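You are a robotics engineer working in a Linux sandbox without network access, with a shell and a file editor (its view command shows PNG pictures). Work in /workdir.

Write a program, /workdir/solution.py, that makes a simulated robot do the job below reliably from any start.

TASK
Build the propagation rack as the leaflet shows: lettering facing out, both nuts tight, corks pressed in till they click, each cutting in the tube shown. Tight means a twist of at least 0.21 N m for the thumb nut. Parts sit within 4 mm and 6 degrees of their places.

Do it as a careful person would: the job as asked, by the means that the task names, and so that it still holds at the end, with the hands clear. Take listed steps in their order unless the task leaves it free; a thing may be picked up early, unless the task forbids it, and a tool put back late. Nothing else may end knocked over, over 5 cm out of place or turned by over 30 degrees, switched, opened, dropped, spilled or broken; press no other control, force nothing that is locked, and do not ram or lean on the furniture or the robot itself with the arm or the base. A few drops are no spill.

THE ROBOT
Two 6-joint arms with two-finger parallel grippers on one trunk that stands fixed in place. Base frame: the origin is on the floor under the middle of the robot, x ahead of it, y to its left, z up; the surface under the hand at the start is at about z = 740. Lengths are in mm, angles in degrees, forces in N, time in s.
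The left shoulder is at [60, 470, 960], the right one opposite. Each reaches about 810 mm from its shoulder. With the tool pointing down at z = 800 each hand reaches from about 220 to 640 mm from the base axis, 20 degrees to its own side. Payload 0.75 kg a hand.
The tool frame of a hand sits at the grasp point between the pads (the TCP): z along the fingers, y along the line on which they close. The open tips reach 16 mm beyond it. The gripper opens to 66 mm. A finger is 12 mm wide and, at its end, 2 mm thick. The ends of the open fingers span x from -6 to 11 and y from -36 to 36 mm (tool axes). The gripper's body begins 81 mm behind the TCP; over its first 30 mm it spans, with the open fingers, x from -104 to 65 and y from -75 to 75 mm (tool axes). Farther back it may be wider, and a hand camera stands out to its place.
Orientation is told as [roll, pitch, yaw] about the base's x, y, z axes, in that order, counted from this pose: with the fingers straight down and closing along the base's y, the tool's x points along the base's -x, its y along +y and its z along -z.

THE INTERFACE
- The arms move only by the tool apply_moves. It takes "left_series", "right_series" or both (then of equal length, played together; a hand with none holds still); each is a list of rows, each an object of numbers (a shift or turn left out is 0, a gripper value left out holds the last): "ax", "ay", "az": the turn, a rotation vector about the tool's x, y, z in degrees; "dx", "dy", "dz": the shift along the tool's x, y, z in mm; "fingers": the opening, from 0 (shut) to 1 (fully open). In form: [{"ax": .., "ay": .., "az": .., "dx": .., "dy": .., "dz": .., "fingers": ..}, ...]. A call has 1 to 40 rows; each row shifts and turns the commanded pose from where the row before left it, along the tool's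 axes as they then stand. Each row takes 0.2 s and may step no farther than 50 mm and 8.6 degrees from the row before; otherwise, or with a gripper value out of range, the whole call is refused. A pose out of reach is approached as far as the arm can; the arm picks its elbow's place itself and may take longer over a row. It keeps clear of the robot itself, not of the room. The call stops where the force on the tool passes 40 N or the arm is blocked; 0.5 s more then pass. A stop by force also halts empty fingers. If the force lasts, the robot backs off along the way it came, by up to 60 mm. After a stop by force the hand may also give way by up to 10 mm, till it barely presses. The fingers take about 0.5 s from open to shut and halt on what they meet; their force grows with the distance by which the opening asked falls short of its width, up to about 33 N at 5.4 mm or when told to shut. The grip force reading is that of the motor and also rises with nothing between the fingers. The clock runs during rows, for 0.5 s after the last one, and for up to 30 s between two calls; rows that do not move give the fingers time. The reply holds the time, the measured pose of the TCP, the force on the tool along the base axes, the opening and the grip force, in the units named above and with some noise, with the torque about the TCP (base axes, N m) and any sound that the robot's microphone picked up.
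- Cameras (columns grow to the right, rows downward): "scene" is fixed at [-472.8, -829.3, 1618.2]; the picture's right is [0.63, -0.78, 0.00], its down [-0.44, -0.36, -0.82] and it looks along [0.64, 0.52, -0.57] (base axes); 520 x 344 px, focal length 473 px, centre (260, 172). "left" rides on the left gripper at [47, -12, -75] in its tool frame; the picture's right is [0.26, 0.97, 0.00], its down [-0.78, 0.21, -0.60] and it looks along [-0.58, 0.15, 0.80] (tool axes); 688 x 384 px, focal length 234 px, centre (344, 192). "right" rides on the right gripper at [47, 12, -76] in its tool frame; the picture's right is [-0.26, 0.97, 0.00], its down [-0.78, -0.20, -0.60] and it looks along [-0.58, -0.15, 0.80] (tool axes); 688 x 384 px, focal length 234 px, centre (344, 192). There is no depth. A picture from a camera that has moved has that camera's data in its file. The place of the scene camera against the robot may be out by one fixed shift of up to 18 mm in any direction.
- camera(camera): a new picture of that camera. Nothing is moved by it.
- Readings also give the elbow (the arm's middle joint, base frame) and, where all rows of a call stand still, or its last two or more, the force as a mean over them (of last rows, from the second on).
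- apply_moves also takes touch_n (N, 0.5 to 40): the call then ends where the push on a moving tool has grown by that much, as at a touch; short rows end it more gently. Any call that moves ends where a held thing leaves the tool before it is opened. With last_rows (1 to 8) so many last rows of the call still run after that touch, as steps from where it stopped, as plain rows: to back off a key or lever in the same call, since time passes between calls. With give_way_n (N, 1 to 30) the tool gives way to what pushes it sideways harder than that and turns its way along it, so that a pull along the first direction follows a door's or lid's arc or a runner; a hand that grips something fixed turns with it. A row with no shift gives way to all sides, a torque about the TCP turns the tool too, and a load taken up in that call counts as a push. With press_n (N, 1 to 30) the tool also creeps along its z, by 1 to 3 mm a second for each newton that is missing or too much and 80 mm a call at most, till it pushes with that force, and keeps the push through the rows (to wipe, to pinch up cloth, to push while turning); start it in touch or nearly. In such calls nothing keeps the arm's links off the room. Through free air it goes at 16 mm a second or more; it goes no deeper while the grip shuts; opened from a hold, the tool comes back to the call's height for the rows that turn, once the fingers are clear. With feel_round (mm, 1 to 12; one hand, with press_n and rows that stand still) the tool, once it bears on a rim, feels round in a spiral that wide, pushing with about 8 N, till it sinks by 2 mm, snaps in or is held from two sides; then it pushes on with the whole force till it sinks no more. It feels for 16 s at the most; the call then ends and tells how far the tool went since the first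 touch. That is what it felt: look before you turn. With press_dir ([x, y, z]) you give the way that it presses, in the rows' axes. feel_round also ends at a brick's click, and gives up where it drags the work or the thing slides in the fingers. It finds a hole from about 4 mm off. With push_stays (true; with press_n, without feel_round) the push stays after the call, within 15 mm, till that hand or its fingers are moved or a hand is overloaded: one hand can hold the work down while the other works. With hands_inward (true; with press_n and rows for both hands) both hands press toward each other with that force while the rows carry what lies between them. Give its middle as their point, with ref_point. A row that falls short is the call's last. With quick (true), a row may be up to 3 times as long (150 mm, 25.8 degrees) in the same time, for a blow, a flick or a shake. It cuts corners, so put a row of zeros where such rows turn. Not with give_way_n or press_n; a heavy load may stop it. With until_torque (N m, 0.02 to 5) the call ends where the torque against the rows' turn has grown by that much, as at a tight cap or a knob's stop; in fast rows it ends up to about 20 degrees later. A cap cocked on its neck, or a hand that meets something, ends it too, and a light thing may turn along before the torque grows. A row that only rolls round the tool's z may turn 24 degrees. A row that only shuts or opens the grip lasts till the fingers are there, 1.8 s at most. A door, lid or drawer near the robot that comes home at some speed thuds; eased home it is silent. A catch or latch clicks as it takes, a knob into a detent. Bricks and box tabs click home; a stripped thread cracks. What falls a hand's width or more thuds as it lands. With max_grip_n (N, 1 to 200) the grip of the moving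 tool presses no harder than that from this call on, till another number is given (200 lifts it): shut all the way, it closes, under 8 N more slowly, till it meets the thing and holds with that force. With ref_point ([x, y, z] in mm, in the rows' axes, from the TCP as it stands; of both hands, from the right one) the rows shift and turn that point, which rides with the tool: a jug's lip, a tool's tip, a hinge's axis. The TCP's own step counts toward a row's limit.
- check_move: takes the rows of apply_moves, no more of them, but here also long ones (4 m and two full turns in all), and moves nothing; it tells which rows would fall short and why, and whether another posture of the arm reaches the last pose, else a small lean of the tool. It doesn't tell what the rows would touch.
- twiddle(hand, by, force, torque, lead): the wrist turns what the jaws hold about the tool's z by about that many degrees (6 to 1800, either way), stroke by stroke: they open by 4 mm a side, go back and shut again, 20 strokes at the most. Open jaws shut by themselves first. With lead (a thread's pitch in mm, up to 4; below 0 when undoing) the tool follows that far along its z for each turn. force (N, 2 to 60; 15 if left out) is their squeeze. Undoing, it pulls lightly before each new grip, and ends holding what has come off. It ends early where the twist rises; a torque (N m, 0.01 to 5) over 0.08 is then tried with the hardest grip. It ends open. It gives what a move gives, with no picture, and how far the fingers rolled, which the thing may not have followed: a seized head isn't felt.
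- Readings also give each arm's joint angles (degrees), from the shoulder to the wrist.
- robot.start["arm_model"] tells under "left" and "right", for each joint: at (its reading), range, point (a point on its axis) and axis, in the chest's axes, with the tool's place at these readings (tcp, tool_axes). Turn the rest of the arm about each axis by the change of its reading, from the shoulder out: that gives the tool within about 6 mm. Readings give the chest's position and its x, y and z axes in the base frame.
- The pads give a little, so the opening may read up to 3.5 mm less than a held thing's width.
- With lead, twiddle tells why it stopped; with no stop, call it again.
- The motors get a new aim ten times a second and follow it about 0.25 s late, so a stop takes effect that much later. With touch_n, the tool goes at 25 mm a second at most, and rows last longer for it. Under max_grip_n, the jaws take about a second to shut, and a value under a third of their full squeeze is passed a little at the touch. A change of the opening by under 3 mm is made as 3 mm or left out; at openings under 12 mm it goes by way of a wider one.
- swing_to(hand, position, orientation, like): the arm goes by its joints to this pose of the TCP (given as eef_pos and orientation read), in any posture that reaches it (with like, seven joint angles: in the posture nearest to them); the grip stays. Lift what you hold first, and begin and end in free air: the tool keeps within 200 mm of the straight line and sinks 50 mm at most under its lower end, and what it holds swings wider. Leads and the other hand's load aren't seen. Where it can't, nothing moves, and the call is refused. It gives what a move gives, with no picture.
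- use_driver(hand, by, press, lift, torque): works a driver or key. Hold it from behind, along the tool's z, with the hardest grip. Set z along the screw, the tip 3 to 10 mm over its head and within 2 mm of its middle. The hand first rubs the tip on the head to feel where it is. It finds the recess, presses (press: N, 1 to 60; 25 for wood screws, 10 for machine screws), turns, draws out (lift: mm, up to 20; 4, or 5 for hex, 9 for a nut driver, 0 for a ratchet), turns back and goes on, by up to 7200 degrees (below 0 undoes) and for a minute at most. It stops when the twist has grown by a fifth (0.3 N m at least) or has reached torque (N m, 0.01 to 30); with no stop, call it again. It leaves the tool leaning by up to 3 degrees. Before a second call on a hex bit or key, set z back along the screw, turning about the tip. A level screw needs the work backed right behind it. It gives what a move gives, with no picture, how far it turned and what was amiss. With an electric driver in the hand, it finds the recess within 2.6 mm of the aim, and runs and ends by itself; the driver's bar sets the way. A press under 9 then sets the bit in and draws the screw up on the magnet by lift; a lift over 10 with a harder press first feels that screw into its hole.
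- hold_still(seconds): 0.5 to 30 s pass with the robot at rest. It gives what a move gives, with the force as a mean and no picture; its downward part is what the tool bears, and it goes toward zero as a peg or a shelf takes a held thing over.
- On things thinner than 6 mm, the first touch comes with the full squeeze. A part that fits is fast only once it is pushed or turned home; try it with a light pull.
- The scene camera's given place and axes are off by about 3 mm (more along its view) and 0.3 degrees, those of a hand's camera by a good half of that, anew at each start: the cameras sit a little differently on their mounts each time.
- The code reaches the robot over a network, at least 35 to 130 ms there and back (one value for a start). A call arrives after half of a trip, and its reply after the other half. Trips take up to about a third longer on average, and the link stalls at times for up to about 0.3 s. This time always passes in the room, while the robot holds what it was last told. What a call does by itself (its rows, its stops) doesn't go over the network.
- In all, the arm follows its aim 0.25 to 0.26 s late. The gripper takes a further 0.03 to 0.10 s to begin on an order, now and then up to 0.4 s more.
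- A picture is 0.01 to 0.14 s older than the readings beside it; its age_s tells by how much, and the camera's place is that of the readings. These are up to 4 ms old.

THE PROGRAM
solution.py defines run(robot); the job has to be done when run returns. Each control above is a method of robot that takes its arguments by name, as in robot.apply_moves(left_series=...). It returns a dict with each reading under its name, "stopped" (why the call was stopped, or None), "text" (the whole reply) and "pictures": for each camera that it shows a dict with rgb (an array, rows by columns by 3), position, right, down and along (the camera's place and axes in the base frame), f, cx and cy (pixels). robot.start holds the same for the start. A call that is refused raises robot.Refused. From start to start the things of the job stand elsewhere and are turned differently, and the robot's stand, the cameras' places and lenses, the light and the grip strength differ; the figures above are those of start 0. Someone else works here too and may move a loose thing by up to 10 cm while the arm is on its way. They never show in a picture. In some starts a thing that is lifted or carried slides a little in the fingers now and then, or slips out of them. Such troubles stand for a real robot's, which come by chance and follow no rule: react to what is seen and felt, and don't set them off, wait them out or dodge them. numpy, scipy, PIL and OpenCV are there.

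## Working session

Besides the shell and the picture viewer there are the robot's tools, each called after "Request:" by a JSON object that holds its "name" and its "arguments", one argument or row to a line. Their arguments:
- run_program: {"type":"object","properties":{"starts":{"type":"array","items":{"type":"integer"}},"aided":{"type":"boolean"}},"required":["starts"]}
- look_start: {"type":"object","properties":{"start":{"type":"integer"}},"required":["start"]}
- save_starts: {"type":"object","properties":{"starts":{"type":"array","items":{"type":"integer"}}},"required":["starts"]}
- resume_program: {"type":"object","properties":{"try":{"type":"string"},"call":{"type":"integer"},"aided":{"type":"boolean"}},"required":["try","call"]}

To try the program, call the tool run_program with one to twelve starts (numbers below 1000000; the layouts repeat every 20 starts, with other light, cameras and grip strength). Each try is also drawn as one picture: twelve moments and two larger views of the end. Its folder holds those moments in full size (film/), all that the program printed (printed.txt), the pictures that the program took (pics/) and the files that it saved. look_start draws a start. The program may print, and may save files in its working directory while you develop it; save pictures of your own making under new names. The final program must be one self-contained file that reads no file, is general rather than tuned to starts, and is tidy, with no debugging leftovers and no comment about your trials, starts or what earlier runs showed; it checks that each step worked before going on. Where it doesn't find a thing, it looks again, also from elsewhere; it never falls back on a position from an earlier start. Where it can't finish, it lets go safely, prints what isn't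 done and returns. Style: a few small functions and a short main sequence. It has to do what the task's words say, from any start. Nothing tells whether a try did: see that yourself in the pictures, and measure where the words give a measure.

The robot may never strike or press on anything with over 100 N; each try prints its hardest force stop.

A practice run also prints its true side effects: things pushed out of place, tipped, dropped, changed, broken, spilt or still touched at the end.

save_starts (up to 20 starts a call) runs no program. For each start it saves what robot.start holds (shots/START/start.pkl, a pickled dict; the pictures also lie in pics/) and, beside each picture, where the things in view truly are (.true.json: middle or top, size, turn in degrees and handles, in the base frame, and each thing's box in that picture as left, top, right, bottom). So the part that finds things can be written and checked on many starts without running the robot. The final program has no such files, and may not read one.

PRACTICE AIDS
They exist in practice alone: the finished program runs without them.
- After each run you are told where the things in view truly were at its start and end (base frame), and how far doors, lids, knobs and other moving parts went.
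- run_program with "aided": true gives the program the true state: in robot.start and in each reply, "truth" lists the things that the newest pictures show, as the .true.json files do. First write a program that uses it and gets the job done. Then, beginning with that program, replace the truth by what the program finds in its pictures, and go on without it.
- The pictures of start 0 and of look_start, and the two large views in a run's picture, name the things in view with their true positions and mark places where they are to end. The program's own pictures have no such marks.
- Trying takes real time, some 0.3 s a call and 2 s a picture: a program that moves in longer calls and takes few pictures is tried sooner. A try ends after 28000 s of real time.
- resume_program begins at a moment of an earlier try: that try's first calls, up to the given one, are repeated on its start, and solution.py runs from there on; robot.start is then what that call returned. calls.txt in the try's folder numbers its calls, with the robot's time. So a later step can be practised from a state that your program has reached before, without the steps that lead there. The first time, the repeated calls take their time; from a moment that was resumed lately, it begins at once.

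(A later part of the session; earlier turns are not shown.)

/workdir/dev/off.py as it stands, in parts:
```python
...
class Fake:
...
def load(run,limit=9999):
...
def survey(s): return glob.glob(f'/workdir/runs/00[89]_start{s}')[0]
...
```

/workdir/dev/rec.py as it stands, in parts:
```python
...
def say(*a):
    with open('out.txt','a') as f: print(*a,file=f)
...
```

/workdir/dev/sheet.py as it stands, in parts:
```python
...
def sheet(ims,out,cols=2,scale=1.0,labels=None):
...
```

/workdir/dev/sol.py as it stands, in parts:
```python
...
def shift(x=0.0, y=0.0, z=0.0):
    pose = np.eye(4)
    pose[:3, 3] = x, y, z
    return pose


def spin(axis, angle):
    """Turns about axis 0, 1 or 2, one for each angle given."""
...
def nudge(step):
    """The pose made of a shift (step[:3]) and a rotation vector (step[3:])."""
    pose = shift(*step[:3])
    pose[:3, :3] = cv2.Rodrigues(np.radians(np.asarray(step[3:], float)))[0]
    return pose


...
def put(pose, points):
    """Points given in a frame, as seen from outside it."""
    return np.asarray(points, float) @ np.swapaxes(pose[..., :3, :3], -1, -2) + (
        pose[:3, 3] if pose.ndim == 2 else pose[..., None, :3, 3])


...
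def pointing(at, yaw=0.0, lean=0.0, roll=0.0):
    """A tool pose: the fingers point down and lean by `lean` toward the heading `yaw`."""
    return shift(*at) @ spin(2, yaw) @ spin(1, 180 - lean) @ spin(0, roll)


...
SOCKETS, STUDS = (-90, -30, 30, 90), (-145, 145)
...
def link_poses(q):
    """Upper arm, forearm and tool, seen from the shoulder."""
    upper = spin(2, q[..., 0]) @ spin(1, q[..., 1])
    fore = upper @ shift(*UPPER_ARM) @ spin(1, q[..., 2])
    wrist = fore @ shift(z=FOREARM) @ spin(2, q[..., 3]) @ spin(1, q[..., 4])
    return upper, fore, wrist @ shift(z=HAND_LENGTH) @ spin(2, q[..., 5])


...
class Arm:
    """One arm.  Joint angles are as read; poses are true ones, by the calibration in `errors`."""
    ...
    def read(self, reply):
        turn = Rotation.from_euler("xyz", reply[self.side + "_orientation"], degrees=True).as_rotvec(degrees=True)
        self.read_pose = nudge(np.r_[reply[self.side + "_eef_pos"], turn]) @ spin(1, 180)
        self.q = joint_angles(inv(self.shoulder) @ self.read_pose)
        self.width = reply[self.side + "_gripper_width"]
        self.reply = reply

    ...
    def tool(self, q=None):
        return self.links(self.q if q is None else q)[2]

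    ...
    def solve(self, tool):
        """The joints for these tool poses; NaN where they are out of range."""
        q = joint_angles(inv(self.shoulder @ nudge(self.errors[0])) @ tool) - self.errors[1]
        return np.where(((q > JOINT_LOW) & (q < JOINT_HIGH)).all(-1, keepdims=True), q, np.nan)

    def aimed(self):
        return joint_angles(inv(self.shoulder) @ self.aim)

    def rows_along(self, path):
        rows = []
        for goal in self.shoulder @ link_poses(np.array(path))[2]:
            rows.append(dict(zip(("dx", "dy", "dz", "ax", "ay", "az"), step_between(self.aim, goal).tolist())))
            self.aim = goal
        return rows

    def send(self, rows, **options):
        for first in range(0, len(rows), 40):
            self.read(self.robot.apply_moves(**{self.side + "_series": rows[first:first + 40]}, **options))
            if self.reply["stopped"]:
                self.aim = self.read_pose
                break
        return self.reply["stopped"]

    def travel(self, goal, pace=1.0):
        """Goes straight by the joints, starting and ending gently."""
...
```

```bash
cd /workdir && cat src/40_fit.py src/50_find.py dev/build.py dev/rec.py dev/off.py dev/x_survey.py dev/t_find.py
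```

```text
# ---------------------------------------------------------------- fitting a model to pictures

class Thing:
    """A thing of the job.  While an arm holds it, `grip` is its pose in that arm's tool frame."""

    def __init__(self, name, shape, pose=None):
        self.name, self.shape, self.pose = name, shape, pose
        self.arm = self.grip = None

    def pose_in(self, shot):
        return self.arm.tool(shot.hands[self.arm][0]) @ self.grip if self.arm else self.pose


def edge_clues(shape, pose, pivot, shot, blockers, reach):
    """For each edge point in view: how far it moves across the edge, in pixels, for a step about
    the pivot, and the offsets and strengths of the three best edges that the picture has there."""
    points, steps, out, tones = shape.outline(put(inv(pose), shot.eye))
    points, steps, out = put(pose, points), steps @ pose[:3, :3].T, out @ pose[:3, :3].T
    seen = shot.inside(shot.pixels(points))
    if seen.any():
        seen[seen] = ~hidden(shot.blockers, shot.eye, points[seen], 1.0)
    if seen.any():
        own = [] if shape is TUBE else placed(shape.solids, pose)
        seen[seen] = ~hidden(blockers + own, shot.eye, points[seen], -0.4)
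    if not seen.any():
        return None
    points, steps, out, tones = points[seen], steps[seen], out[seen], tones[seen]
    pixels = shot.pixels(points)
    along = (shot.pixels(points + steps / 10) - pixels) * 10
    weight, along = np.minimum(norm(along, axis=1) / 4, 1.5), unit(along)
    across = along[:, ::-1] * [1, -1]
    across *= np.where(((shot.pixels(points + out / 10) - pixels) * across).sum(1) < 0, -1, 1)[:, None]
    line = (pixels[:, None] + np.arange(-reach - 3, reach + 4)[:, None] * across[:, None]).astype(np.float32)
    colours = sum(cv2.remap(shot.rgb, line + np.float32(side * along[:, None]), None, cv2.INTER_LINEAR,
                            borderMode=cv2.BORDER_REPLICATE).astype(np.float32) for side in (-1.2, 0, 1.2)) / 3
    change = colours[:, 3:-1] - colours[:, 1:-3]
    grey = change.mean(2)
    contrast = np.sqrt(grey ** 2 + 2 * ((change - grey[..., None]) ** 2).sum(2))
    before, here, after = contrast[:, :-2], contrast[:, 1:-1], contrast[:, 2:]
    offsets = np.arange(-reach, reach + 1) + (after - before) / np.maximum(4 * here - 2 * before - 2 * after, 1e-3)
    power = here / (colours[:, 3:-3].mean(2) + 30)
    strength = np.where((here > before) & (here >= after), power ** 2 / (power ** 2 + 0.07 ** 2), 0)
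    for tone in set(tones):
        level = shot.level(tone, colours[tones == tone])
        inner, outer = level[:, 1:-5], level[:, 5:-1] * ~out[tones == tone].any(1)[:, None]
        strength[tones == tone] *= 0.2 + 0.8 * np.maximum(inner, outer)
    best = np.argsort(-strength, 1)[:, :3]
    depth = (points - shot.eye) @ shot.pose[:3, 2]
    gain = np.c_[across * shot.f, -((pixels - shot.centre) * across).sum(1)] / depth[:, None]
    gain = gain @ shot.pose[:3, :3].T @ pivot[:3, :3]
    slopes = np.c_[gain, np.radians(np.cross(put(inv(pivot), points), gain))]
    return slopes, np.take_along_axis(offsets, best, 1), np.take_along_axis(strength, best, 1), weight, pixels, across


def best_step(slopes, offsets, strength, weight, spread):
    """Tries many steps of about this spread and narrows down on the one that meets most edges."""
    random = np.random.default_rng(0)
    few = random.permutation(len(weight))[:250]
    slopes, offsets, strength, weight = (a[few].astype(np.float32) for a in (slopes, offsets, strength, weight))
    middle, scatter = np.zeros(6), np.diag(spread ** 2)
    for count in (900, 400, 300, 200):
        steps = np.vstack([middle, random.multivariate_normal(middle, scatter, count)])
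        moved = steps.astype(np.float32) @ slopes.T
        blur = np.clip(moved.std(0).mean() / 3, 0.8, 2.5)
        score = (strength / (1 + ((moved[..., None] - offsets) / blur) ** 2)).max(2) @ weight / weight.sum()
        score -= 0.006 * ((steps / np.where(spread > 0, spread, 1)) ** 2).sum(1)
        elite = steps[np.argsort(-score)[:count // 25]]
        middle, scatter = elite[0], np.cov(elite.T) * 0.7 + scatter * 0.03
    return middle


class Fit:
    """The pose of a shape that suits the pictures best, starting from a pose that is good to `spread`
    (three shifts and three turns about the pivot).  `match` is the share of its edges found there."""

    def __init__(self, shape, pose, shots, spread, around=(), pivot=None, carrier=None):
        spread, step = np.array(spread, float), np.zeros(6)
        pivot = pose if pivot is None else pivot
        self.pose, self.match, self.seen, self.doubt = pose, 0.0, 0.0, spread
        scenes = [(shot, carrier.tool(shot.hands[carrier][0]) if carrier else np.eye(4), in_sight(around, shot)) for shot in shots]
        wide = spread[:3].max() + np.radians(spread[3:].max()) * norm(put(inv(pivot) @ pose, shape.skin), axis=1).max()
        for stage in range(3):
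            moved = pivot @ nudge(step)
            clues = [edge_clues(shape, outer @ moved @ inv(pivot) @ pose, outer @ moved, shot, blockers,
                                4 if stage else int(np.clip(2.5 * wide * shot.f / norm((outer @ moved)[:3, 3] - shot.eye), 4, 28)))
                     for shot, outer, blockers in scenes]
            self.clues = clues
            if not any(clues):
                return
            slopes, offsets, strength, weight = (np.concatenate(c) for c in list(zip(*filter(None, clues)))[:4])
            change = np.zeros(6) if stage else best_step(slopes, offsets, strength, weight, spread)
            for blur in (1.5, 1.0, 0.8):
                misses = offsets - (slopes @ change)[:, None]
                trust = strength / (1 + (misses / blur) ** 2) ** 2
                miss, trust = np.take_along_axis(misses, trust.argmax(1)[:, None], 1)[:, 0], trust.max(1) * weight
                scaled = slopes * spread
                normal = scaled.T * trust @ scaled / 1.5 + np.eye(6)
                pull = scaled.T @ (trust * miss) / 1.5 - (step + change) / np.where(spread > 0, spread, 1)
                change = change + spread * np.linalg.solve(normal, pull)
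            step = step_between(np.eye(4), nudge(step) @ nudge(change))
        self.step, self.pose = step, pivot @ nudge(step) @ inv(pivot) @ pose
        self.match = (strength * (abs(misses) < 1.2)).max(1) @ weight / weight.sum()
        self.seen, self.doubt = weight.sum(), spread * np.sqrt(np.diag(inv(normal)))


def in_sight(things, shot):
    """All that can hide something in this picture, but for the hands."""
    solids = [np.array([[0, 0, 1, -TABLE + 2.0]])]
    for thing in things:
        if thing.shape is not TUBE:
            solids += placed(thing.shape.solids, thing.pose_in(shot))
    return solids


# ---------------------------------------------------------------- finding the things

TABLE_AREA = np.array([[150.0, -760.0], [790.0, 640.0]])
LIES_FLAT = {BASE: (0, 26.5), RAIL: (12, 12), PARTS_TRAY: (8.7, 8.7), PLANT_TRAY: (8.3, 8.3)}  # top face: z, height
ENOUGH = {BASE: .45, RAIL: .55, PARTS_TRAY: .35, PLANT_TRAY: .35, PLATE: .45, UPRIGHT: .5, NUT: .55, STOPPER: .5,
          TUBE: .33, CUTTING: .5}    # the least match of a thing that is truly there


def votes(shots, tone, points):
    """For each point of a grid, the share of the pictures that show this tone there."""
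    flat = np.ascontiguousarray(points, np.float32).reshape(-1, points.shape[-2], 3)
    tally = np.zeros(flat.shape[:2] + (2,), np.float32)
    for shot in shots:
        layers = np.dstack([shot.level(tone, cv2.blur(shot.rgb, (2, 2))), np.ones(shot.rgb.shape[:2])]) * shot.free()[..., None]
        lens = np.array([[shot.f, 0, shot.centre[0] + .5], [0, shot.f, shot.centre[1] + .5], [0, 0, 1]])
        u, v, depth = cv2.split(cv2.transform(flat, lens @ inv(shot.pose)[:3]))
        depth = np.maximum(depth, 1)
        seen = cv2.remap(layers.astype(np.float32), u / depth, v / depth, cv2.INTER_LINEAR)
        tally += seen * np.minimum(250 / depth, 1)[..., None] ** 2
    return (tally[..., 0] / (tally[..., 1] + 0.2)).reshape(points.shape[:-1])


def probes(shape, random):
    """Points of a shape that should show its tone, and points around it that should not."""
    if shape is BASE:
        rims = shape.edges[~shape.edges[:, 3].any(1)][::2]
        inward = unit(np.cross(Z, rims[:, 1]))
        return rims[:, 0] + 3 * inward, rims[:, 0] - 7 * inward
    points = random.uniform(shape.skin.min(0) - 11, shape.skin.max(0) + 11, (6000, 3))
    if shape in LIES_FLAT:
        points[:, 2] = LIES_FLAT[shape][0] - 2
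    depth = distances(shape.solids[:1 if shape is CUTTING else 2], points).min(1)
    return points[(depth < -1) & (depth > -12)][:50], points[(depth > 5) & (depth < 11)][:60]


def guesses(shape, volume, origin, random):
    """Poses that put the shape where the votes are, the best first."""
    core, shell = probes(shape, random)
    flat, centre = shape in LIES_FLAT, core.mean(0)
    spots = np.argwhere(volume > 0.5 * volume.max()) * 3 + origin
    padded = np.pad(ndimage.gaussian_filter(volume, 0.6), 1)

    def scores(poses):
        cells = np.clip((put(poses, np.vstack([core, shell])) - origin) / 3 + 1.5, 0, np.array(padded.shape) - 1).astype(int)
        found = padded[cells[..., 0], cells[..., 1], 1 if flat else cells[..., 2]]
        return found[..., :len(core)].mean(-1) - found[..., len(core):].mean(-1)

    def shaken(poses, reach, angle):
        turns = random.normal(0, angle, poses.shape[:-2] + (3,)) * [not flat, not flat, 1]
        change = np.tile(np.eye(4), poses.shape[:-2] + (1, 1))
        change[..., :3, :3] = Rotation.from_rotvec(turns.reshape(-1, 3), degrees=True).as_matrix().reshape(turns.shape + (3,))
        change[..., :3, 3] = random.normal(0, reach, turns.shape) * [1, 1, not flat]
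        return poses @ shift(*centre) @ change @ shift(*-centre)

    if not len(spots):
        return []
    count = 9000
    poses = spin(2, random.uniform(0, 360, count))
    if not flat:
        lean = np.where(random.random(count) < 0.8, random.normal(90, 20, count), random.uniform(0, 180, count))
        poses = poses @ spin(0, lean) @ spin(2, random.uniform(0, 360, count))
    poses[:, :3, 3] = random.choice(spots, count) - np.einsum("nij,nj->ni", poses[:, :3, :3], random.choice(core, count))
    poses = poses[np.argsort(-scores(poses))[:40]]
    for reach in (6, 4, 3, 2, 1.5, 1, 1, .6):
        tries = shaken(np.repeat(poses[:, None], 30, 1), reach, np.degrees(reach / np.ptp(core, axis=0).max() * 1.5))
        tries[:, 0] = poses
        poses = tries[np.arange(len(poses)), scores(tries).argmax(1)]
    if flat:
        poses[:, 2, 3] = TABLE + LIES_FLAT[shape][1] - LIES_FLAT[shape][0]
    return poses[np.argsort(-scores(poses))]


def variants(shape, pose):
    """The poses that look much like this one from afar."""
    middle = shape.skin.mean(0)
    if shape in (PARTS_TRAY, PLANT_TRAY):
        return [pose @ spin(2, angle) for angle in (0, 90, 180, 270)]
    if shape is BASE:
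        return [pose, pose @ shift(y=12) @ spin(2, 180) @ shift(y=-12)]
    if shape in (NUT, STOPPER):
        at = put(pose, middle)
        axes = [Z] + [spin(2, angle)[:3, 0] - 0.25 * Z for angle in range(0, 360, 30)] + [-Z, Z + pose[:3, 2] * np.sign(pose[2, 2])]
        return [frame(at, axis) @ shift(*-middle) for axis in axes]
    middle = np.array([0, 0, {UPRIGHT: 24, CUTTING: 85, PLATE: 21}.get(shape, 0)])
    return [pose] if shape is RAIL else [pose, pose @ shift(*middle) @ spin(0, 180) @ shift(*-middle)]


def clear_views(shots, points, count):
    """The pictures that show the most of these points from nearest."""
    def worth(shot):
        pixels = shot.pixels(points)
        inside = shot.inside(pixels)
        cells = pixels[inside].astype(int) // 8
        return ((1 - shot.covered[cells[:, 1], cells[:, 0]]) / norm(points[inside] - shot.eye, axis=1)).sum()
    return sorted(shots, key=worth, reverse=True)[:count]


def refit(thing, pose, shots, world, loose=1.0):
    """Fits a thing that lies or stands near this pose."""
    shape = thing.shape
    round_ = shape in (NUT, STOPPER, TUBE, CUTTING)
    if shape in LIES_FLAT:
        spread = [2.5 * loose, 2.5 * loose, 1.5, .3, .3, 1.2 * loose]
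    else:
        lean = np.degrees(2.5 / np.ptp(shape.skin, axis=0).max()) * loose * 1.5
        spread = [2 * loose] * 3 + [lean, lean, 0 if round_ else 3 * loose]
    return Fit(shape, pose, clear_views(shots, put(pose, shape.skin[::3]), 7), spread,
               [other for other in world if other is not thing and other.pose is not None],
               pose @ shift(*shape.skin.mean(0)))


def is_there(thing, fit):
    return fit.match > ENOUGH[thing.shape] and fit.seen > 8


def search(things, shots, world, area=TABLE_AREA):
    """Looks for these things, all of one shape, in an area of the table; those it finds get a pose."""
    shape, random = things[0].shape, np.random.default_rng(1)
    heights = [TABLE + LIES_FLAT[shape][1]] if shape in LIES_FLAT else np.arange(
        TABLE + 1, TABLE + (40 if shape in (NUT, STOPPER) else 80), 3)
    grid = np.stack(np.meshgrid(*[np.arange(*ends, 3) for ends in area.T], heights, indexing="ij"), -1).astype(np.float32)
    volume = votes(shots, SHADE if shape is BASE else shape.tones[0], grid.swapaxes(1, 2)).swapaxes(1, 2)

    def rub_out(solids, margin):
        strong = volume > 0.15
        volume[strong] *= distances(solids, grid[strong]).min(1) > margin

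    for other in world:
        if other.pose is not None and not other.arm:
            rub_out(placed(other.shape.solids, other.pose), 3 if other.shape.tones[0] == shape.tones[0] else -1)
    for thing in things:
        for _ in range(4):
            poses = guesses(shape, volume, grid[0, 0, 0], random)
            if not len(poses):
                return
            fits = []
            for pose in variants(shape, poses[0]):
                fits.append(refit(thing, pose, shots, world, 1.3))
                if shape in (NUT, STOPPER) and fits[-1].match > 0.75:
                    break
            best = refit(thing, max(fits, key=lambda fit: fit.match).pose, shots, world, 0.6)
            note(thing.name, put(best.pose, shape.skin.mean(0)), tilt(best.pose), best.match, best.seen, np.array([f.match for f in fits]))
            rub_out(placed(shape.solids, best.pose if is_there(thing, best) else poses[0]), 3)
            if is_there(thing, best):
                thing.pose = best.pose
                break


def note(*words):
    pass


"""build.py [dev-script]: joins src/*.py into solution.py; with a dev script, appends the recorder and that script."""
import glob,sys,os
os.chdir('/workdir')
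text=''.join(open(f).read() for f in sorted(glob.glob('src/*.py'))).rstrip()+'\n'
open('dev/sol.py','w').write(text)
if len(sys.argv)>1:
    text+='\n\n'+open('dev/rec.py').read()
    for f in sys.argv[1:]:
        if f!='-': text+='\n'+open(f).read()
    text+='\nrun=recorded(run)\n'
open('solution.py','w').write(text)
print(text.count('\n'),'lines')
import pickle,time as _time,traceback,os,sys
np.set_printoptions(precision=2,suppress=True,linewidth=190)
cv2.setNumThreads(1)
def say(*a):
    with open('out.txt','a') as f: print(*a,file=f)
class Recorder:
    def __init__(s,robot):
        s._r=robot; s.start=robot.start; s.Refused=robot.Refused; s.log=[('start',{},s.slim(robot.start))]; s.calls=0
    def slim(s,r):
        return {k:({c:{a:b for a,b in p.items() if a!='rgb'} for c,p in v.items()} if k=='pictures' else v) for k,v in r.items()}
    def __getattr__(s,name):
        f=getattr(s._r,name)
        def call(**k):
            s.calls+=1
            try: r=f(**k)
            except s.Refused as e:
                s.log.append((name,k,str(e))); say('REFUSED',name,str(e)[:300]); raise
            s.log.append((name,k,s.slim(r))); return r
        return call
def recorded(run):
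    def outer(robot):
        global REC
        REC=Recorder(robot); t=_time.process_time()
        try: run(REC)
        except BaseException:
            say(traceback.format_exc()); print(traceback.format_exc()[-600:])
        finally:
            say('cpu',round(_time.process_time()-t,1),'calls',REC.calls); pickle.dump(REC.log,open('rec.pkl','wb'))
    return outer
"""Offline helpers: load recorded runs as Shots."""
import sys,glob,pickle,time,os
sys.path.insert(0,'/workdir/dev')
from sol import *
import sol
from sheet import sheet
np.set_printoptions(precision=2,suppress=True,linewidth=190)
cv2.setNumThreads(1)
class Fake:
    class Refused(Exception): pass
    def __init__(s,run):
        s.log=pickle.load(open(run+'/rec.pkl','rb')); s.start=s.log[0][2]
        s.files=sorted([f for f in glob.glob(run+'/pics/*.png') if not os.path.basename(f).startswith('000_')],key=lambda f:int(os.path.basename(f).split('_')[0]))
    def camera(s,camera): return s.now
def load(run,limit=9999):
    R=Fake(run); arms=[Arm(R,s) for s in('left','right')]; arms[0].other,arms[1].other=arms[1],arms[0]
    shots=[];truth={}
    for name,k,r in R.log:
        if isinstance(r,str): continue
        for t in r.get('truth',[]): truth[t['name'],tuple(t['centre'])]=t
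        if name=='camera':
            if len(shots)>=limit: break
            r['pictures'][k['camera']]['rgb']=cv2.imread(R.files[len(shots)])[:,:,::-1].copy(); R.now=r
            shots.append(Shot(arms[k['camera']=='right']))
        elif 'left_eef_pos' in r:
            for a in arms: a.read(r)
    for a in arms: balance_white(a,shots[:24])
    return arms,shots,list(truth.values())
def survey(s): return glob.glob(f'/workdir/runs/00[89]_start{s}')[0]
def calibrated(s):
    arms,shots,truth=load(survey(s)); E=pickle.load(open(survey(s)+'/cal.pkl','rb'))
    for a,e in zip(arms,E): a.errors=e
    for h in shots: h.locate()
    return arms,shots,truth
def true_things(truth):
    """standing things from the truth"""
    out=[]
    def P(t,dz): return shift(*t['centre'])@spin(2,t['yaw'])@shift(z=dz)
    for t in truth:
        n=t['name']; T=None
        if t['tilt']>4: continue
        if n=='rack base': T=Thing('base',BASE,P(t,13.5)); T.pose[2,3]=767
        if n=='rack rail': T=Thing('rail',RAIL,P(t,-6))
        if n=='name plate':
            T=Thing('plate',PLATE,P(t,-21)); out.append(Thing('ltray',PARTS_TRAY,P(t,-30)@shift(y=80)))
        if n=='rack upright': T=Thing('upright',UPRIGHT,P(t,-33))
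        if n=='thumb nut': T=Thing('nut',NUT,P(t,-8))
        if n=='bored cork': T=Thing('cork',STOPPER,P(t,-1))
        if n=='rooting tube': T=Thing('tube',TUBE,P(t,-55))
        if 'cutting' in n: T=Thing(n,CUTTING,P(t,-96)@shift(y=-40.7)@spin(0,-3))
        if T: out.append(T)
    tubes=[t for t in out if t.name=='tube']
    if len(tubes)==4:
        p=tubes[0].pose.copy(); p[:3,3]=np.mean([t.pose[:3,3] for t in tubes],0); out.append(Thing('rtray',PLANT_TRAY,p@shift(0,60,-9)))
    return out
def overlay(shot,things,s=3,box=None,gamma=.7,hide=True):
    im=cv2.resize((255*(shot.rgb[:,:,::-1]/max(np.percentile(shot.rgb,99),1)).clip(0,1)**gamma).astype('u1'),None,fx=s,fy=s,interpolation=cv2.INTER_CUBIC)
    for t in things:
        p=t.pose_in(shot); c=edge_clues(t.shape,p,p,shot,in_sight([o for o in things if o is not t and hide],shot),3)
        if c:
            for u,a in zip(c[4],c[5]):
                u=(u+.5)*s-.5; a=a[::-1]*[1,-1]*2
                cv2.line(im,tuple(((u-a)*16).astype(int)),tuple(((u+a)*16).astype(int)),(255,0,255),1,cv2.LINE_AA,4)
    if box is not None:
        (x,y),r=box; im=cv2.getRectSubPix(im,(int(2*r*s),int(2*r*s)),(float(x*s),float(y*s)))
    return im
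def crop(shot,things,at,mm,px=300):
    r=min(mm*shot.f/norm(at-shot.eye)*1.2,340); return cv2.resize(overlay(shot,things,px/2/r,(shot.pixels(at),r)),(px,px))[::-1,::-1]
def gauged(s):
    arms,shots,truth=calibrated(s); f=survey(s)+'/gauge.pkl'
    if not os.path.exists(f):
        things=true_things(truth); A=[];B=[]
        for t in things:
            if t.name in('base','rail','ltray','rtray'):
                r=Fit(t.shape,t.pose,shots[::2],[4,4,3,.3,.3,.7],[o for o in things if o is not t])
                P=ring(30,0,4); A.append(put(r.pose,P)); B.append(put(t.pose,P))
        A,B=np.vstack(A),np.vstack(B); R=Rotation.align_vectors(B-B.mean(0),A-A.mean(0))[0].as_matrix(); G=np.eye(4); G[:3,:3]=R; G[:3,3]=B.mean(0)-R@A.mean(0)
        pickle.dump(G,open(f,'wb')); c=shift(400,0,750); print(s,'gauge',step_between(c,G@c),'res',norm(put(G,A)-B,axis=1).max().round(1))
    G=pickle.load(open(f,'rb'))
    for a in arms: a.errors[0]=step_between(a.shoulder,G@a.shoulder@nudge(a.errors[0]))
    for h in shots: h.locate()
    return arms,shots,truth
SURVEY = [(300, 330, 985, 0, 0, 0), (400, 400, 985, -90, 10, 0), (420, 330, 1000, 0, 22, -15), (400, 220, 985, -80, 15, 10),
          (500, 280, 1020, -160, 5, 0), (440, 100, 1020, -170, 0, -15), (380, 60, 1000, -80, 25, 0), (330, -20, 985, -30, 12, 15),
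          (420, 80, 1000, -10, 25, 0), (310, 130, 985, 0, 8, -12), (380, 60, 985, 75, 12, 0), (400, 200, 985, 70, 8, 15)]
def run(robot):
    arms=[Arm(robot,s) for s in('left','right')]
    park=lambda a,s:a.travel(a.solve(pointing((280,s*330,1050))))
    park(arms[1],-1)
    T={t['name']:t for t in robot.start['truth']}
    for a,s in zip(arms,(1,-1)):
        for x,y,z,yaw,lean,roll in SURVEY:
            q=a.solve(pointing((x,s*y,z),s*yaw,lean,s*roll))
            if np.isnan(q).any(): say('no',x,y); continue
            a.travel(q); r=robot.camera(camera=a.side); T.update({t['name']:t for t in r['truth']})
        park(a,s)
    for a,s in zip(arms,(1,-1)):
        b=np.array(T['rack base']['centre'])
        if s>0: c=np.array(T['name plate']['centre']); L=[(c+[20,-40,0],-30,10,900),(c+[80,0,0],40,15,900),(c+[120,-30,0],-70,20,910)]
        else: c=np.array(T['name plate']['centre'])+[20,-660,0]; L=[(c+[20,40,0],0,20,985),(c+[100,0,0],70,25,985),(c+[120,30,0],-70,25,985)]
        L+=[(b+[-20,s*120,0],-s*50,20,900),(b+[-60,s*40,0],-s*40,35,900),(b+[-130,s*100,0],-s*20,15,900)]
        for i,(at,yaw,lean,z) in enumerate(L):
            d=spin(2,yaw)[:3,0]*np.tan(np.radians(lean+12))*(z+60-at[2])
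            p=np.r_[(at-d+spin(2,yaw)[:3,0]*(47*np.cos(np.radians(lean))+75*np.sin(np.radians(lean))))[:2],z]
            if s<0 and p[1]<-200: p[2]=985
            q=a.solve(pointing(p,yaw,lean))
            if np.isnan(q).any(): say('no',p); continue
            if s<0 and i==3: a.travel(a.solve(pointing((330,-130,1000))))
            a.travel(q); robot.camera(camera=a.side)
        a.travel(a.solve(pointing((300,s*130,1030)))); park(a,s)
from off import *
sol.note=lambda *a:LOG.append(a)
NAMES={'base':'rack base','rail':'rack rail','plate':'name plate','upright':'rack upright','nut':'thumb nut','cork':'bored cork','cutting':'cutting'}
for s in map(int,sys.argv[1:]):
    arms,shots,truth=gauged(s); shots=shots[:24]; world=[]; LOG=[]; T=[]
    tt=true_things(truth)
    for name,shape,n in(('rail',RAIL,1),('base',BASE,1),('ltray',PARTS_TRAY,1),('rtray',PLANT_TRAY,1),('upright',UPRIGHT,2),('nut',NUT,2),('cork',STOPPER,4),('cutting',CUTTING,4)):
        t=time.process_time(); th=[Thing(name,shape) for _ in range(n)]; world+=th
        known=[x for x in tt if x.shape is shape and shape in(UPRIGHT,CUTTING)]
        for a,b in zip(th,known):
            f=refit(a,b.pose,shots,world); a.pose=f.pose
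        if th[len(known):]: search(th[len(known):],shots,world)
        T.append(time.process_time()-t)
    print('START',s,np.array(T).round(1),'missing',[t.name for t in world if t.pose is None])
    line=''
    for name,p,ti,m,seen,al in LOG:
        d=min([norm(p[:2]-t['centre'][:2]) for t in truth if NAMES.get(name,'?') in t['name']]+[99])
        if name in('upright','cutting') or ti>3 or m<ENOUGH[[t for t in world if t.name==name][0].shape]+.15 or (d>2 and name not in('cork','ltray','rtray')): print('  ',name,p.round(0),'tilt',round(ti),'m',round(m,2),'seen',round(seen),'d',round(d,1),np.sort(al)[::-1][:3])
    pickle.dump([(t.name,t.pose) for t in world],open(survey(s)+'/found.pkl','wb'))
```

View /workdir/start0/pics/000_scene.png

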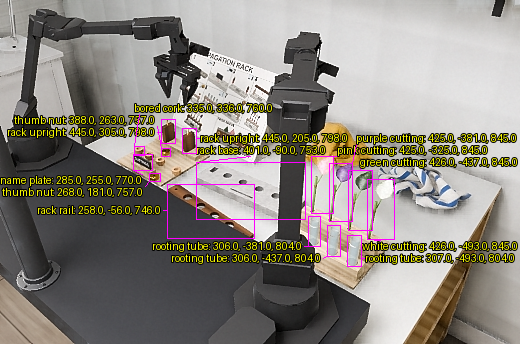

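```bash
cd /workdir && ls runs runs/008_start0 runs/008_start0/pics | head -90; cat dev/sheet.py; cat up.py; ls v | head -50
```

```text
runs:
002_start0
003_start0
004_start0
004_start13
005_start3
006_start3
007_start0
008_start0
008_start1
008_start2
008_start3
008_start4
008_start5
008_start6
008_start7
008_start8
008_start9
009_start10
009_start11
009_start12
009_start13
009_start14
009_start15
009_start16
009_start17
009_start18
009_start19

runs/008_start0:
cal.pkl
calls.txt
film
film.png
found.pkl
gauge.pkl
out.txt
pics
printed.txt
rec.pkl
solution.py

runs/008_start0/pics:
000_left.json
000_left.png
000_right.json
000_right.png
000_scene.json
000_scene.png
003_left.json
003_left.png
006_left.json
006_left.png
008_left.json
008_left.png
011_left.json
011_left.png
013_left.json
013_left.png
016_left.json
016_left.png
018_left.json
018_left.png
021_left.json
021_left.png
023_left.json
023_left.png
025_left.json
025_left.png
028_left.json
028_left.png
030_left.json
030_left.png
034_right.json
034_right.png
037_right.json
037_right.png
039_right.json
039_right.png
042_right.json
042_right.png
044_right.json
044_right.png
047_right.json
047_right.png
049_right.json
049_right.png
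052_right.json
052_right.png
054_right.json
import sys,cv2,numpy as np,glob
def sheet(ims,out,cols=2,scale=1.0,labels=None):
    ims=[cv2.resize(np.ascontiguousarray(i),None,fx=scale,fy=scale,interpolation=cv2.INTER_CUBIC if scale>1 else cv2.INTER_AREA) for i in ims]
    h=max(i.shape[0] for i in ims); w=max(i.shape[1] for i in ims)
    rows=(len(ims)+cols-1)//cols
    S=np.zeros((rows*h,cols*w,3),np.uint8)
    for k,i in enumerate(ims):
        y,x=k//cols*h,k%cols*w
        S[y:y+i.shape[0],x:x+i.shape[1]]=i
        cv2.putText(S,str(labels[k] if labels else k),(x+4,y+16),0,0.5,(0,0,255),1,cv2.LINE_AA)
    cv2.imwrite(out,S)
if __name__=='__main__':
    out,cols,scale=sys.argv[1],int(sys.argv[2]),float(sys.argv[3])
    fs=sys.argv[4:]
    sheet([cv2.imread(f) for f in fs],out,cols,scale,[f.split('/')[-1][:-4] for f in fs])
import sys,cv2
p=sys.argv[1]; s=float(sys.argv[2]); out=sys.argv[3]
im=cv2.imread(p)
a=sys.argv[4:]
rot='r' in a
a=[x for x in a if x!='r']
if a:
    x0,y0,x1,y1=map(int,a); im=im[y0:y1,x0:x1]
im=cv2.resize(im,None,fx=s,fy=s,interpolation=cv2.INTER_CUBIC)
if rot: im=im[::-1,::-1]
cv2.imwrite(out,im)
D0.pkl
a.png
b.png
c.png
col.npy
g0.png
g1.png
g2.png
g3.png
g4.png
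o1
o2
```

```bash
cd /workdir && cat shots/0/*scene*.true.json 2>/dev/null | head -c 3000; ls shots/0 shots/0/*
```

```text
shots/0/start.pkl

shots/0:
pics
start.pkl

shots/0/pics:
000_left.json
000_left.png
000_left.true.json
000_right.json
000_right.png
000_right.true.json
000_scene.json
000_scene.png
000_scene.true.json
```

```bash
cd /workdir && cat > /tmp/a.py <<'E'
import cv2,glob,sys
sys.path.insert(0,'dev')
from sheet import sheet
f=sorted(glob.glob('runs/008_start4/pics/*.png'))
f=[x for x in f if '000_' not in x]
sheet([cv2.imread(f[i])[::-1,::-1] for i in (0,2,8,12,24,26)],'v/a.png',2,1.0)
E
python3 /tmp/a.py; python3 -c "
import json
for t in json.load(open('shots/0/pics/000_scene.true.json')): print(t)
" | cut -c1-330 | head -20
```

```text
time_s
things
```

View /workdir/v/a.png

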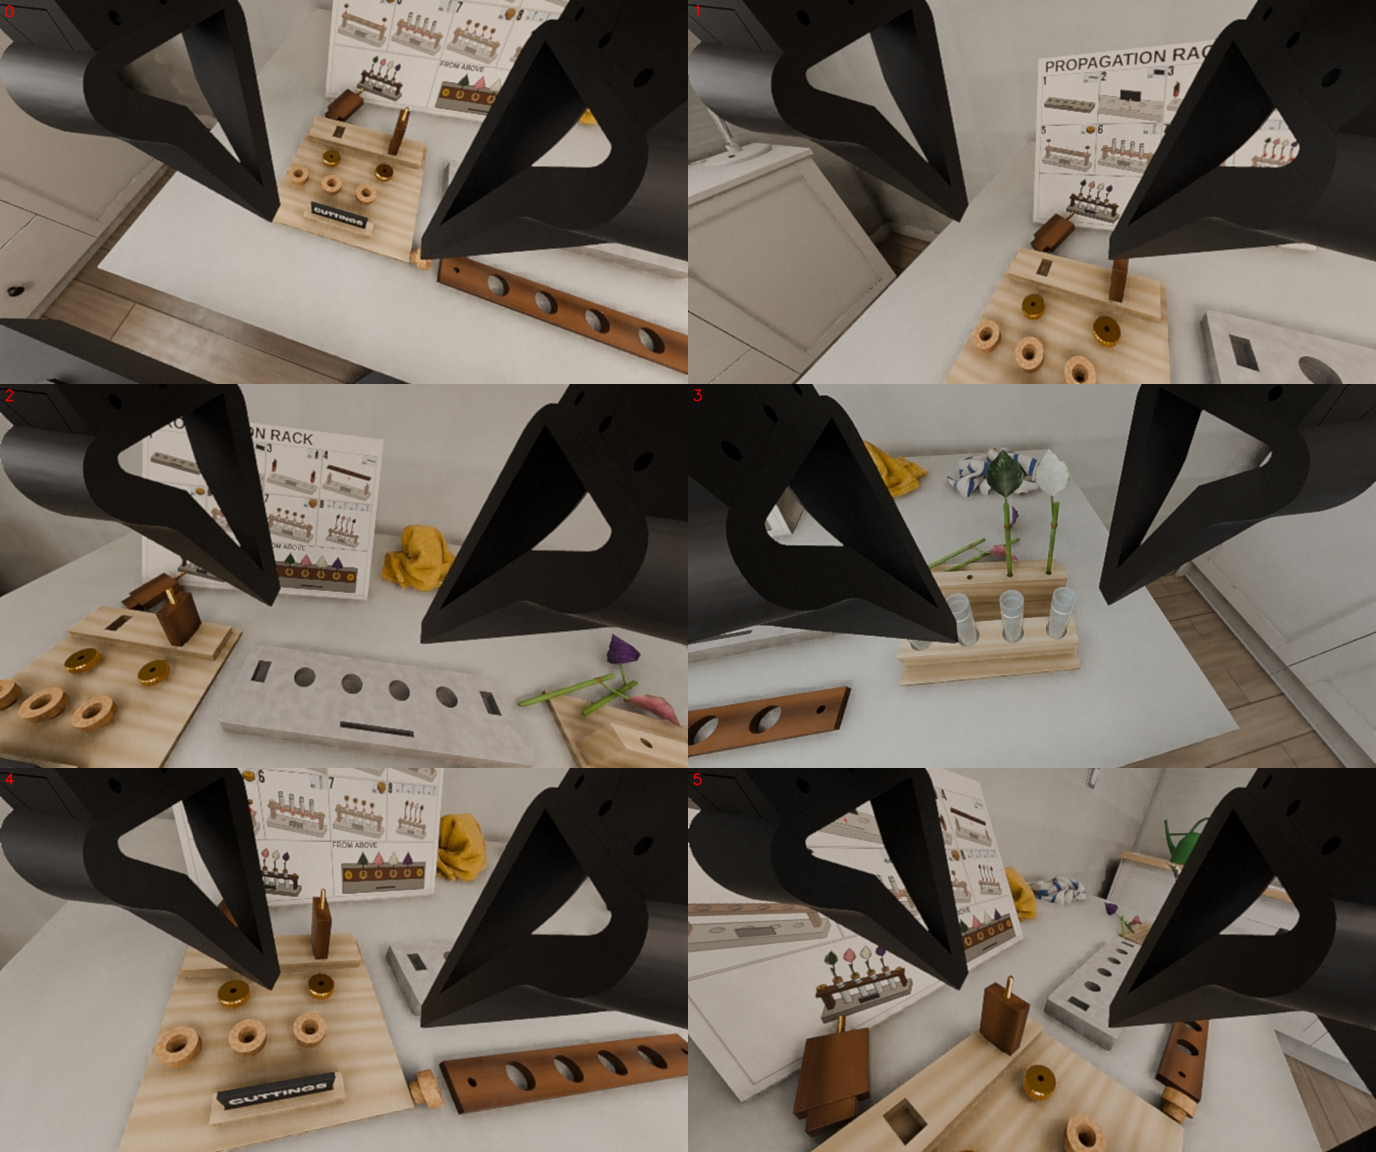

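```bash
cd /workdir && cat > dev/t_lag.py <<'E'
from off import *
R=Fake(survey(0)); 
for k,v in R.start['arm_model']['left'].items(): print(k,np.array(v).tolist() if k in('range','at') else '')
for s in (0,3,7,12,17):
    R=Fake(survey(s)); arms=[Arm(R,x) for x in('left','right')]
    for a in arms:
        D=[]
        for name,k,r in R.log:
            if name!='apply_moves': continue
            rows=k.get(a.side+'_series')
            if not rows: continue
            q0=a.aimed()
            for row in rows: a.aim=a.aim@nudge([row.get(x,0) for x in("dx","dy","dz","ax","ay","az")])
            a.read(r); D.append((a.aimed()-q0,a.aimed()-a.q,a.q))
        dq,lag,q=map(np.array,zip(*D)); out=''
        for j in range(6):
            m=abs(dq[:,j])>2.5
            L=link_poses(q); wrist=(L[1]@shift(z=300))[:,:3,3]; el=L[1][:,:3,3]
            g=[np.zeros(len(q)),norm(wrist[:,:2],axis=1)/500,(norm(wrist[:,:2],axis=1)-norm(el[:,:2],axis=1))/300,0*q[:,0],L[2][:,2,2]*0,0*q[:,0]][j]
            A=np.c_[np.sign(dq[:,j]),np.ones(len(q))][m]; c=np.linalg.lstsq(A,lag[m,j],rcond=None)[0]
            out+=' | %.2f %+.2f ±%.2f'%(c[0],c[1],(A@c-lag[m,j]).std())
        print(s,a.side[0],out)
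E
export OMP_NUM_THREADS=1 OPENBLAS_NUM_THREADS=1; python3 dev/build.py >/dev/null; cd dev; python3 t_lag.py
cat > t_reach.py <<'E'
from off import *
for s in range(20):
    R=Fake(survey(s)); T={}
    for n,k,r in R.log:
        if not isinstance(r,str):
            for t in r.get('truth',[]): T[t['name'],tuple(t['centre'])]=t
    b=[t for t in T.values() if t['name']=='rack base'][0]; P=shift(*b['centre'])@spin(2,b['yaw'])
    d=lambda p:[int(norm(p[:2]-[60,y])) for y in(470,-470)]
    print(s,b['centre'][:2],b['yaw'],'studs',[min(d(put(P,[x,12,0]))) for x in STUDS],'sock',[min(d(put(P,[x,12,0]))) for x in SOCKETS],'sockR',[d(put(P,[x,12,0]))[1] for x in SOCKETS],'slotL',d(put(P,[0,-36,0]))[0])
E
python3 t_reach.py
```

```text
at [52.52, 20.04, 0.0, 69.26, 0.05, 92.01, 52.36]
range [[-175.0, 175.0], [-104.0, 70.0], [0.0, 0.0], [2.0, 178.0], [-175.0, 175.0], [-105.0, 126.0], [-175.0, 175.0]]
point 
axis 
slides 
tcp 
tool_axes 
0 l  | 0.15 -0.06 ±0.18 | 0.39 -0.17 ±0.34 | 0.36 +0.00 ±0.49 | 0.04 +0.19 ±0.41 | 0.03 -0.08 ±0.32 | 0.16 -0.13 ±0.27
0 r  | 0.29 -0.05 ±0.28 | 0.35 -0.19 ±0.46 | 0.28 +0.02 ±0.41 | 0.06 +0.21 ±0.36 | 0.01 -0.19 ±0.28 | 0.17 -0.06 ±0.30
3 l  | 0.20 -0.07 ±0.16 | 0.52 -0.31 ±0.34 | 0.40 +0.21 ±0.36 | 0.20 +0.37 ±0.30 | 0.12 -0.24 ±0.31 | 0.27 -0.35 ±0.26
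3 r  | 0.26 +0.03 ±0.26 | 0.40 -0.25 ±0.31 | 0.33 -0.23 ±0.40 | 0.14 -0.37 ±0.33 | -0.01 +0.15 ±0.32 | 0.29 +0.08 ±0.34
7 l  | 0.24 -0.15 ±0.20 | 0.42 -0.15 ±0.27 | 0.26 -0.15 ±0.28 | 0.02 +0.20 ±0.57 | 0.06 +0.05 ±0.28 | 0.12 -0.21 ±0.48
7 r  | 0.28 +0.12 ±0.26 | 0.40 -0.15 ±0.40 | 0.48 -0.04 ±0.25 | 0.10 +0.12 ±0.40 | 0.04 -0.05 ±0.27 | 0.27 +0.09 ±0.34
12 l  | 0.23 -0.04 ±0.15 | 0.49 -0.04 ±0.25 | 0.36 -0.18 ±0.14 | 0.14 +0.26 ±0.40 | 0.17 +0.00 ±0.18 | 0.13 -0.12 ±0.24
12 r  | 0.21 +0.06 ±0.19 | 0.38 -0.09 ±0.38 | 0.39 -0.19 ±0.32 | 0.07 -0.19 ±0.47 | 0.10 -0.03 ±0.29 | 0.09 +0.04 ±0.31
17 l  | 0.24 -0.04 ±0.17 | 0.48 -0.26 ±0.44 | 0.39 -0.05 ±0.58 | 0.17 +0.29 ±0.44 | 0.15 -0.06 ±0.43 | 0.20 -0.18 ±0.25
17 r  | 0.13 +0.16 ±0.19 | 0.48 -0.16 ±0.28 | 0.37 -0.05 ±0.29 | 0.16 -0.34 ±0.35 | 0.00 -0.02 ±0.23 | 0.27 +0.33 ±0.36
0 [401.0, -90.0] -86.0 studs [537, 433] sock [583, 540, 499, 462] sockR [584, 540, 499, 462] slotL 639
1 [444.0, -90.0] -90.0 studs [573, 460] sock [614, 570, 528, 490] sockR [614, 570, 528, 490] slotL 659
2 [522.0, 26.0] -111.0 studs [611, 551] sock [623, 640, 654, 600] sockR [766, 710, 654, 600] slotL 607
3 [458.0, -40.0] -84.0 studs [537, 512] sock [579, 614, 575, 540] sockR [656, 614, 575, 540] slotL 628
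4 [501.0, 39.0] -88.0 studs [531, 585] sock [564, 603, 646, 619] sockR [749, 703, 660, 619] slotL 592
5 [423.0, -73.0] -84.0 studs [536, 465] sock [581, 567, 527, 492] sockR [609, 567, 527, 492] slotL 637
6 [441.0, -41.0] -82.0 studs [522, 503] sock [566, 602, 564, 530] sockR [644, 602, 564, 530] slotL 620
7 [397.0, -58.0] -93.0 studs [523, 433] sock [563, 563, 515, 471] sockR [613, 563, 515, 471] slotL 606
8 [401.0, -56.0] -93.0 studs [525, 437] sock [564, 567, 520, 475] sockR [617, 567, 520, 475] slotL 606
9 [477.0, -24.0] -97.0 studs [568, 509] sock [598, 635, 594, 548] sockR [691, 641, 594, 548] slotL 620
10 [420.0, -40.0] 92.0 studs [453, 501] sock [488, 530, 575, 543] sockR [488, 530, 575, 623] slotL 644
11 [521.0, -65.0] 92.0 studs [523, 591] sock [550, 585, 624, 630] sockR [550, 585, 624, 665] slotL 729
12 [465.0, -15.0] -82.0 studs [522, 537] sock [564, 613, 599, 565] sockR [679, 637, 599, 565] slotL 613
13 [417.0, -83.0] -86.0 studs [542, 450] sock [587, 555, 515, 479] sockR [599, 555, 515, 479] slotL 641
14 [502.0, 33.0] -86.0 studs [531, 586] sock [566, 607, 652, 619] sockR [743, 699, 657, 619] slotL 598
15 [506.0, -34.0] -93.0 studs [588, 535] sock [621, 654, 610, 569] sockR [699, 654, 610, 569] slotL 648
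16 [466.0, -122.0] -107.0 studs [648, 427] sock [618, 566, 516, 468] sockR [618, 566, 516, 468] slotL 690
17 [511.0, 36.0] -93.0 studs [552, 580] sock [581, 616, 654, 618] sockR [757, 708, 662, 618] slotL 599
18 [450.0, -29.0] -83.0 studs [522, 514] sock [565, 614, 578, 543] sockR [660, 617, 578, 543] slotL 615
19 [451.0, -181.0] -80.0 studs [575, 452] sock [542, 510, 484, 464] sockR [542, 510, 484, 464] slotL 747
```

```bash
cd /workdir && cat > dev/x_fine.py <<'E'
def run(robot):
    arms=[Arm(robot,s) for s in('left','right')]; a=arms[0]
    P=pointing((400,60,900),-45,15)
    a.travel(a.solve(P)); q0=a.q.copy(); a0=a.aimed(); t0=a.tool()
    def show(tag): say(tag,'aim',a.aimed()-a0,'q',a.q-q0,'tcp',(a.tool()-t0)[:3,3],'F',a.reply['left_contact_force'],a.reply['time'])
    say('lag',a0-q0)
    for i in range(3): a.send([{}]); show('still')
    for i in range(6): a.send([{'dx':0.01}]); show('tiny')
    for i in range(14): a.send([{'dx':1}]); show('dx1')
    for i in range(14): a.send([{'dx':-1}]); show('dx-1')
    for j in (0,1,2,3,4):
        for sg in (1,-1):
            for i in range(7):
                q=a.aimed(); q[j]+=.25*sg; a.send(a.rows_along([q])); show('j%d%+d'%(j,sg))
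E
python3 dev/build.py dev/x_fine.py
```

```text
808 lines
```

Request:
{"name": "run_program", "arguments": {
  "starts": [0]
}}

```text
start 0: the program ran to its end; ended at 90 s after 108 calls; force stops 0; side effects: none; picture: runs/010_start0/film.png
truly, at the start (base frame, mm): rack base middle [401.0, -90.0, 753.0], turned -86.0 degrees; rack rail middle [258.0, -56.0, 746.0], turned -96.0 degrees; name plate middle [285.0, 255.0, 770.0], turned -90.0 degrees; rack upright middle [445.0, 305.0, 798.0], turned -90.0 degrees; rack upright middle [445.0, 205.0, 798.0], turned -90.0 degrees; rooting tube middle [306.0, -325.0, 804.0], turned -90.0 degrees; green cutting middle [426.0, -437.0, 845.0], turned -90.0 degrees; rooting tube middle [306.0, -381.0, 804.0], turned -90.0 degrees; pink cutting middle [425.0, -325.0, 845.0], turned -90.0 degrees; rooting tube middle [306.0, -437.0, 804.0], turned -90.0 degrees; white cutting middle [426.0, -493.0, 845.0], turned -90.0 degrees; rooting tube middle [307.0, -493.0, 804.0], turned -90.0 degrees; purple cutting middle [425.0, -381.0, 845.0], turned -90.0 degrees; thumb nut middle [388.0, 263.0, 757.0], turned -88.0 degrees; thumb nut middle [268.0, 181.0, 757.0], turned -69.0 degrees; bored cork middle [335.0, 336.0, 760.0], turned -90.0 degrees
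truly, at the end (base frame, mm): rack base middle [401.0, -90.0, 753.0], turned -86.0 degrees; rack rail middle [258.0, -56.0, 746.0], turned -96.0 degrees; name plate middle [285.0, 255.0, 770.0], turned -90.0 degrees; rack upright middle [445.0, 305.0, 798.0], turned -90.0 degrees; rack upright middle [445.0, 205.0, 798.0], turned -90.0 degrees; rooting tube middle [306.0, -325.0, 804.0], turned -90.0 degrees; green cutting middle [426.0, -437.0, 845.0], turned -90.0 degrees; rooting tube middle [306.0, -381.0, 804.0], turned -90.0 degrees; pink cutting middle [425.0, -325.0, 845.0], turned -90.0 degrees; rooting tube middle [306.0, -437.0, 804.0], turned -90.0 degrees; white cutting middle [426.0, -493.0, 845.0], turned -90.0 degrees; rooting tube middle [307.0, -493.0, 804.0], turned -90.0 degrees; purple cutting middle [425.0, -381.0, 845.0], turned -90.0 degrees; thumb nut middle [388.0, 263.0, 757.0], turned -88.0 degrees; thumb nut middle [268.0, 181.0, 757.0], turned -69.0 degrees; bored cork middle [335.0, 336.0, 760.0], turned -90.0 degrees
```

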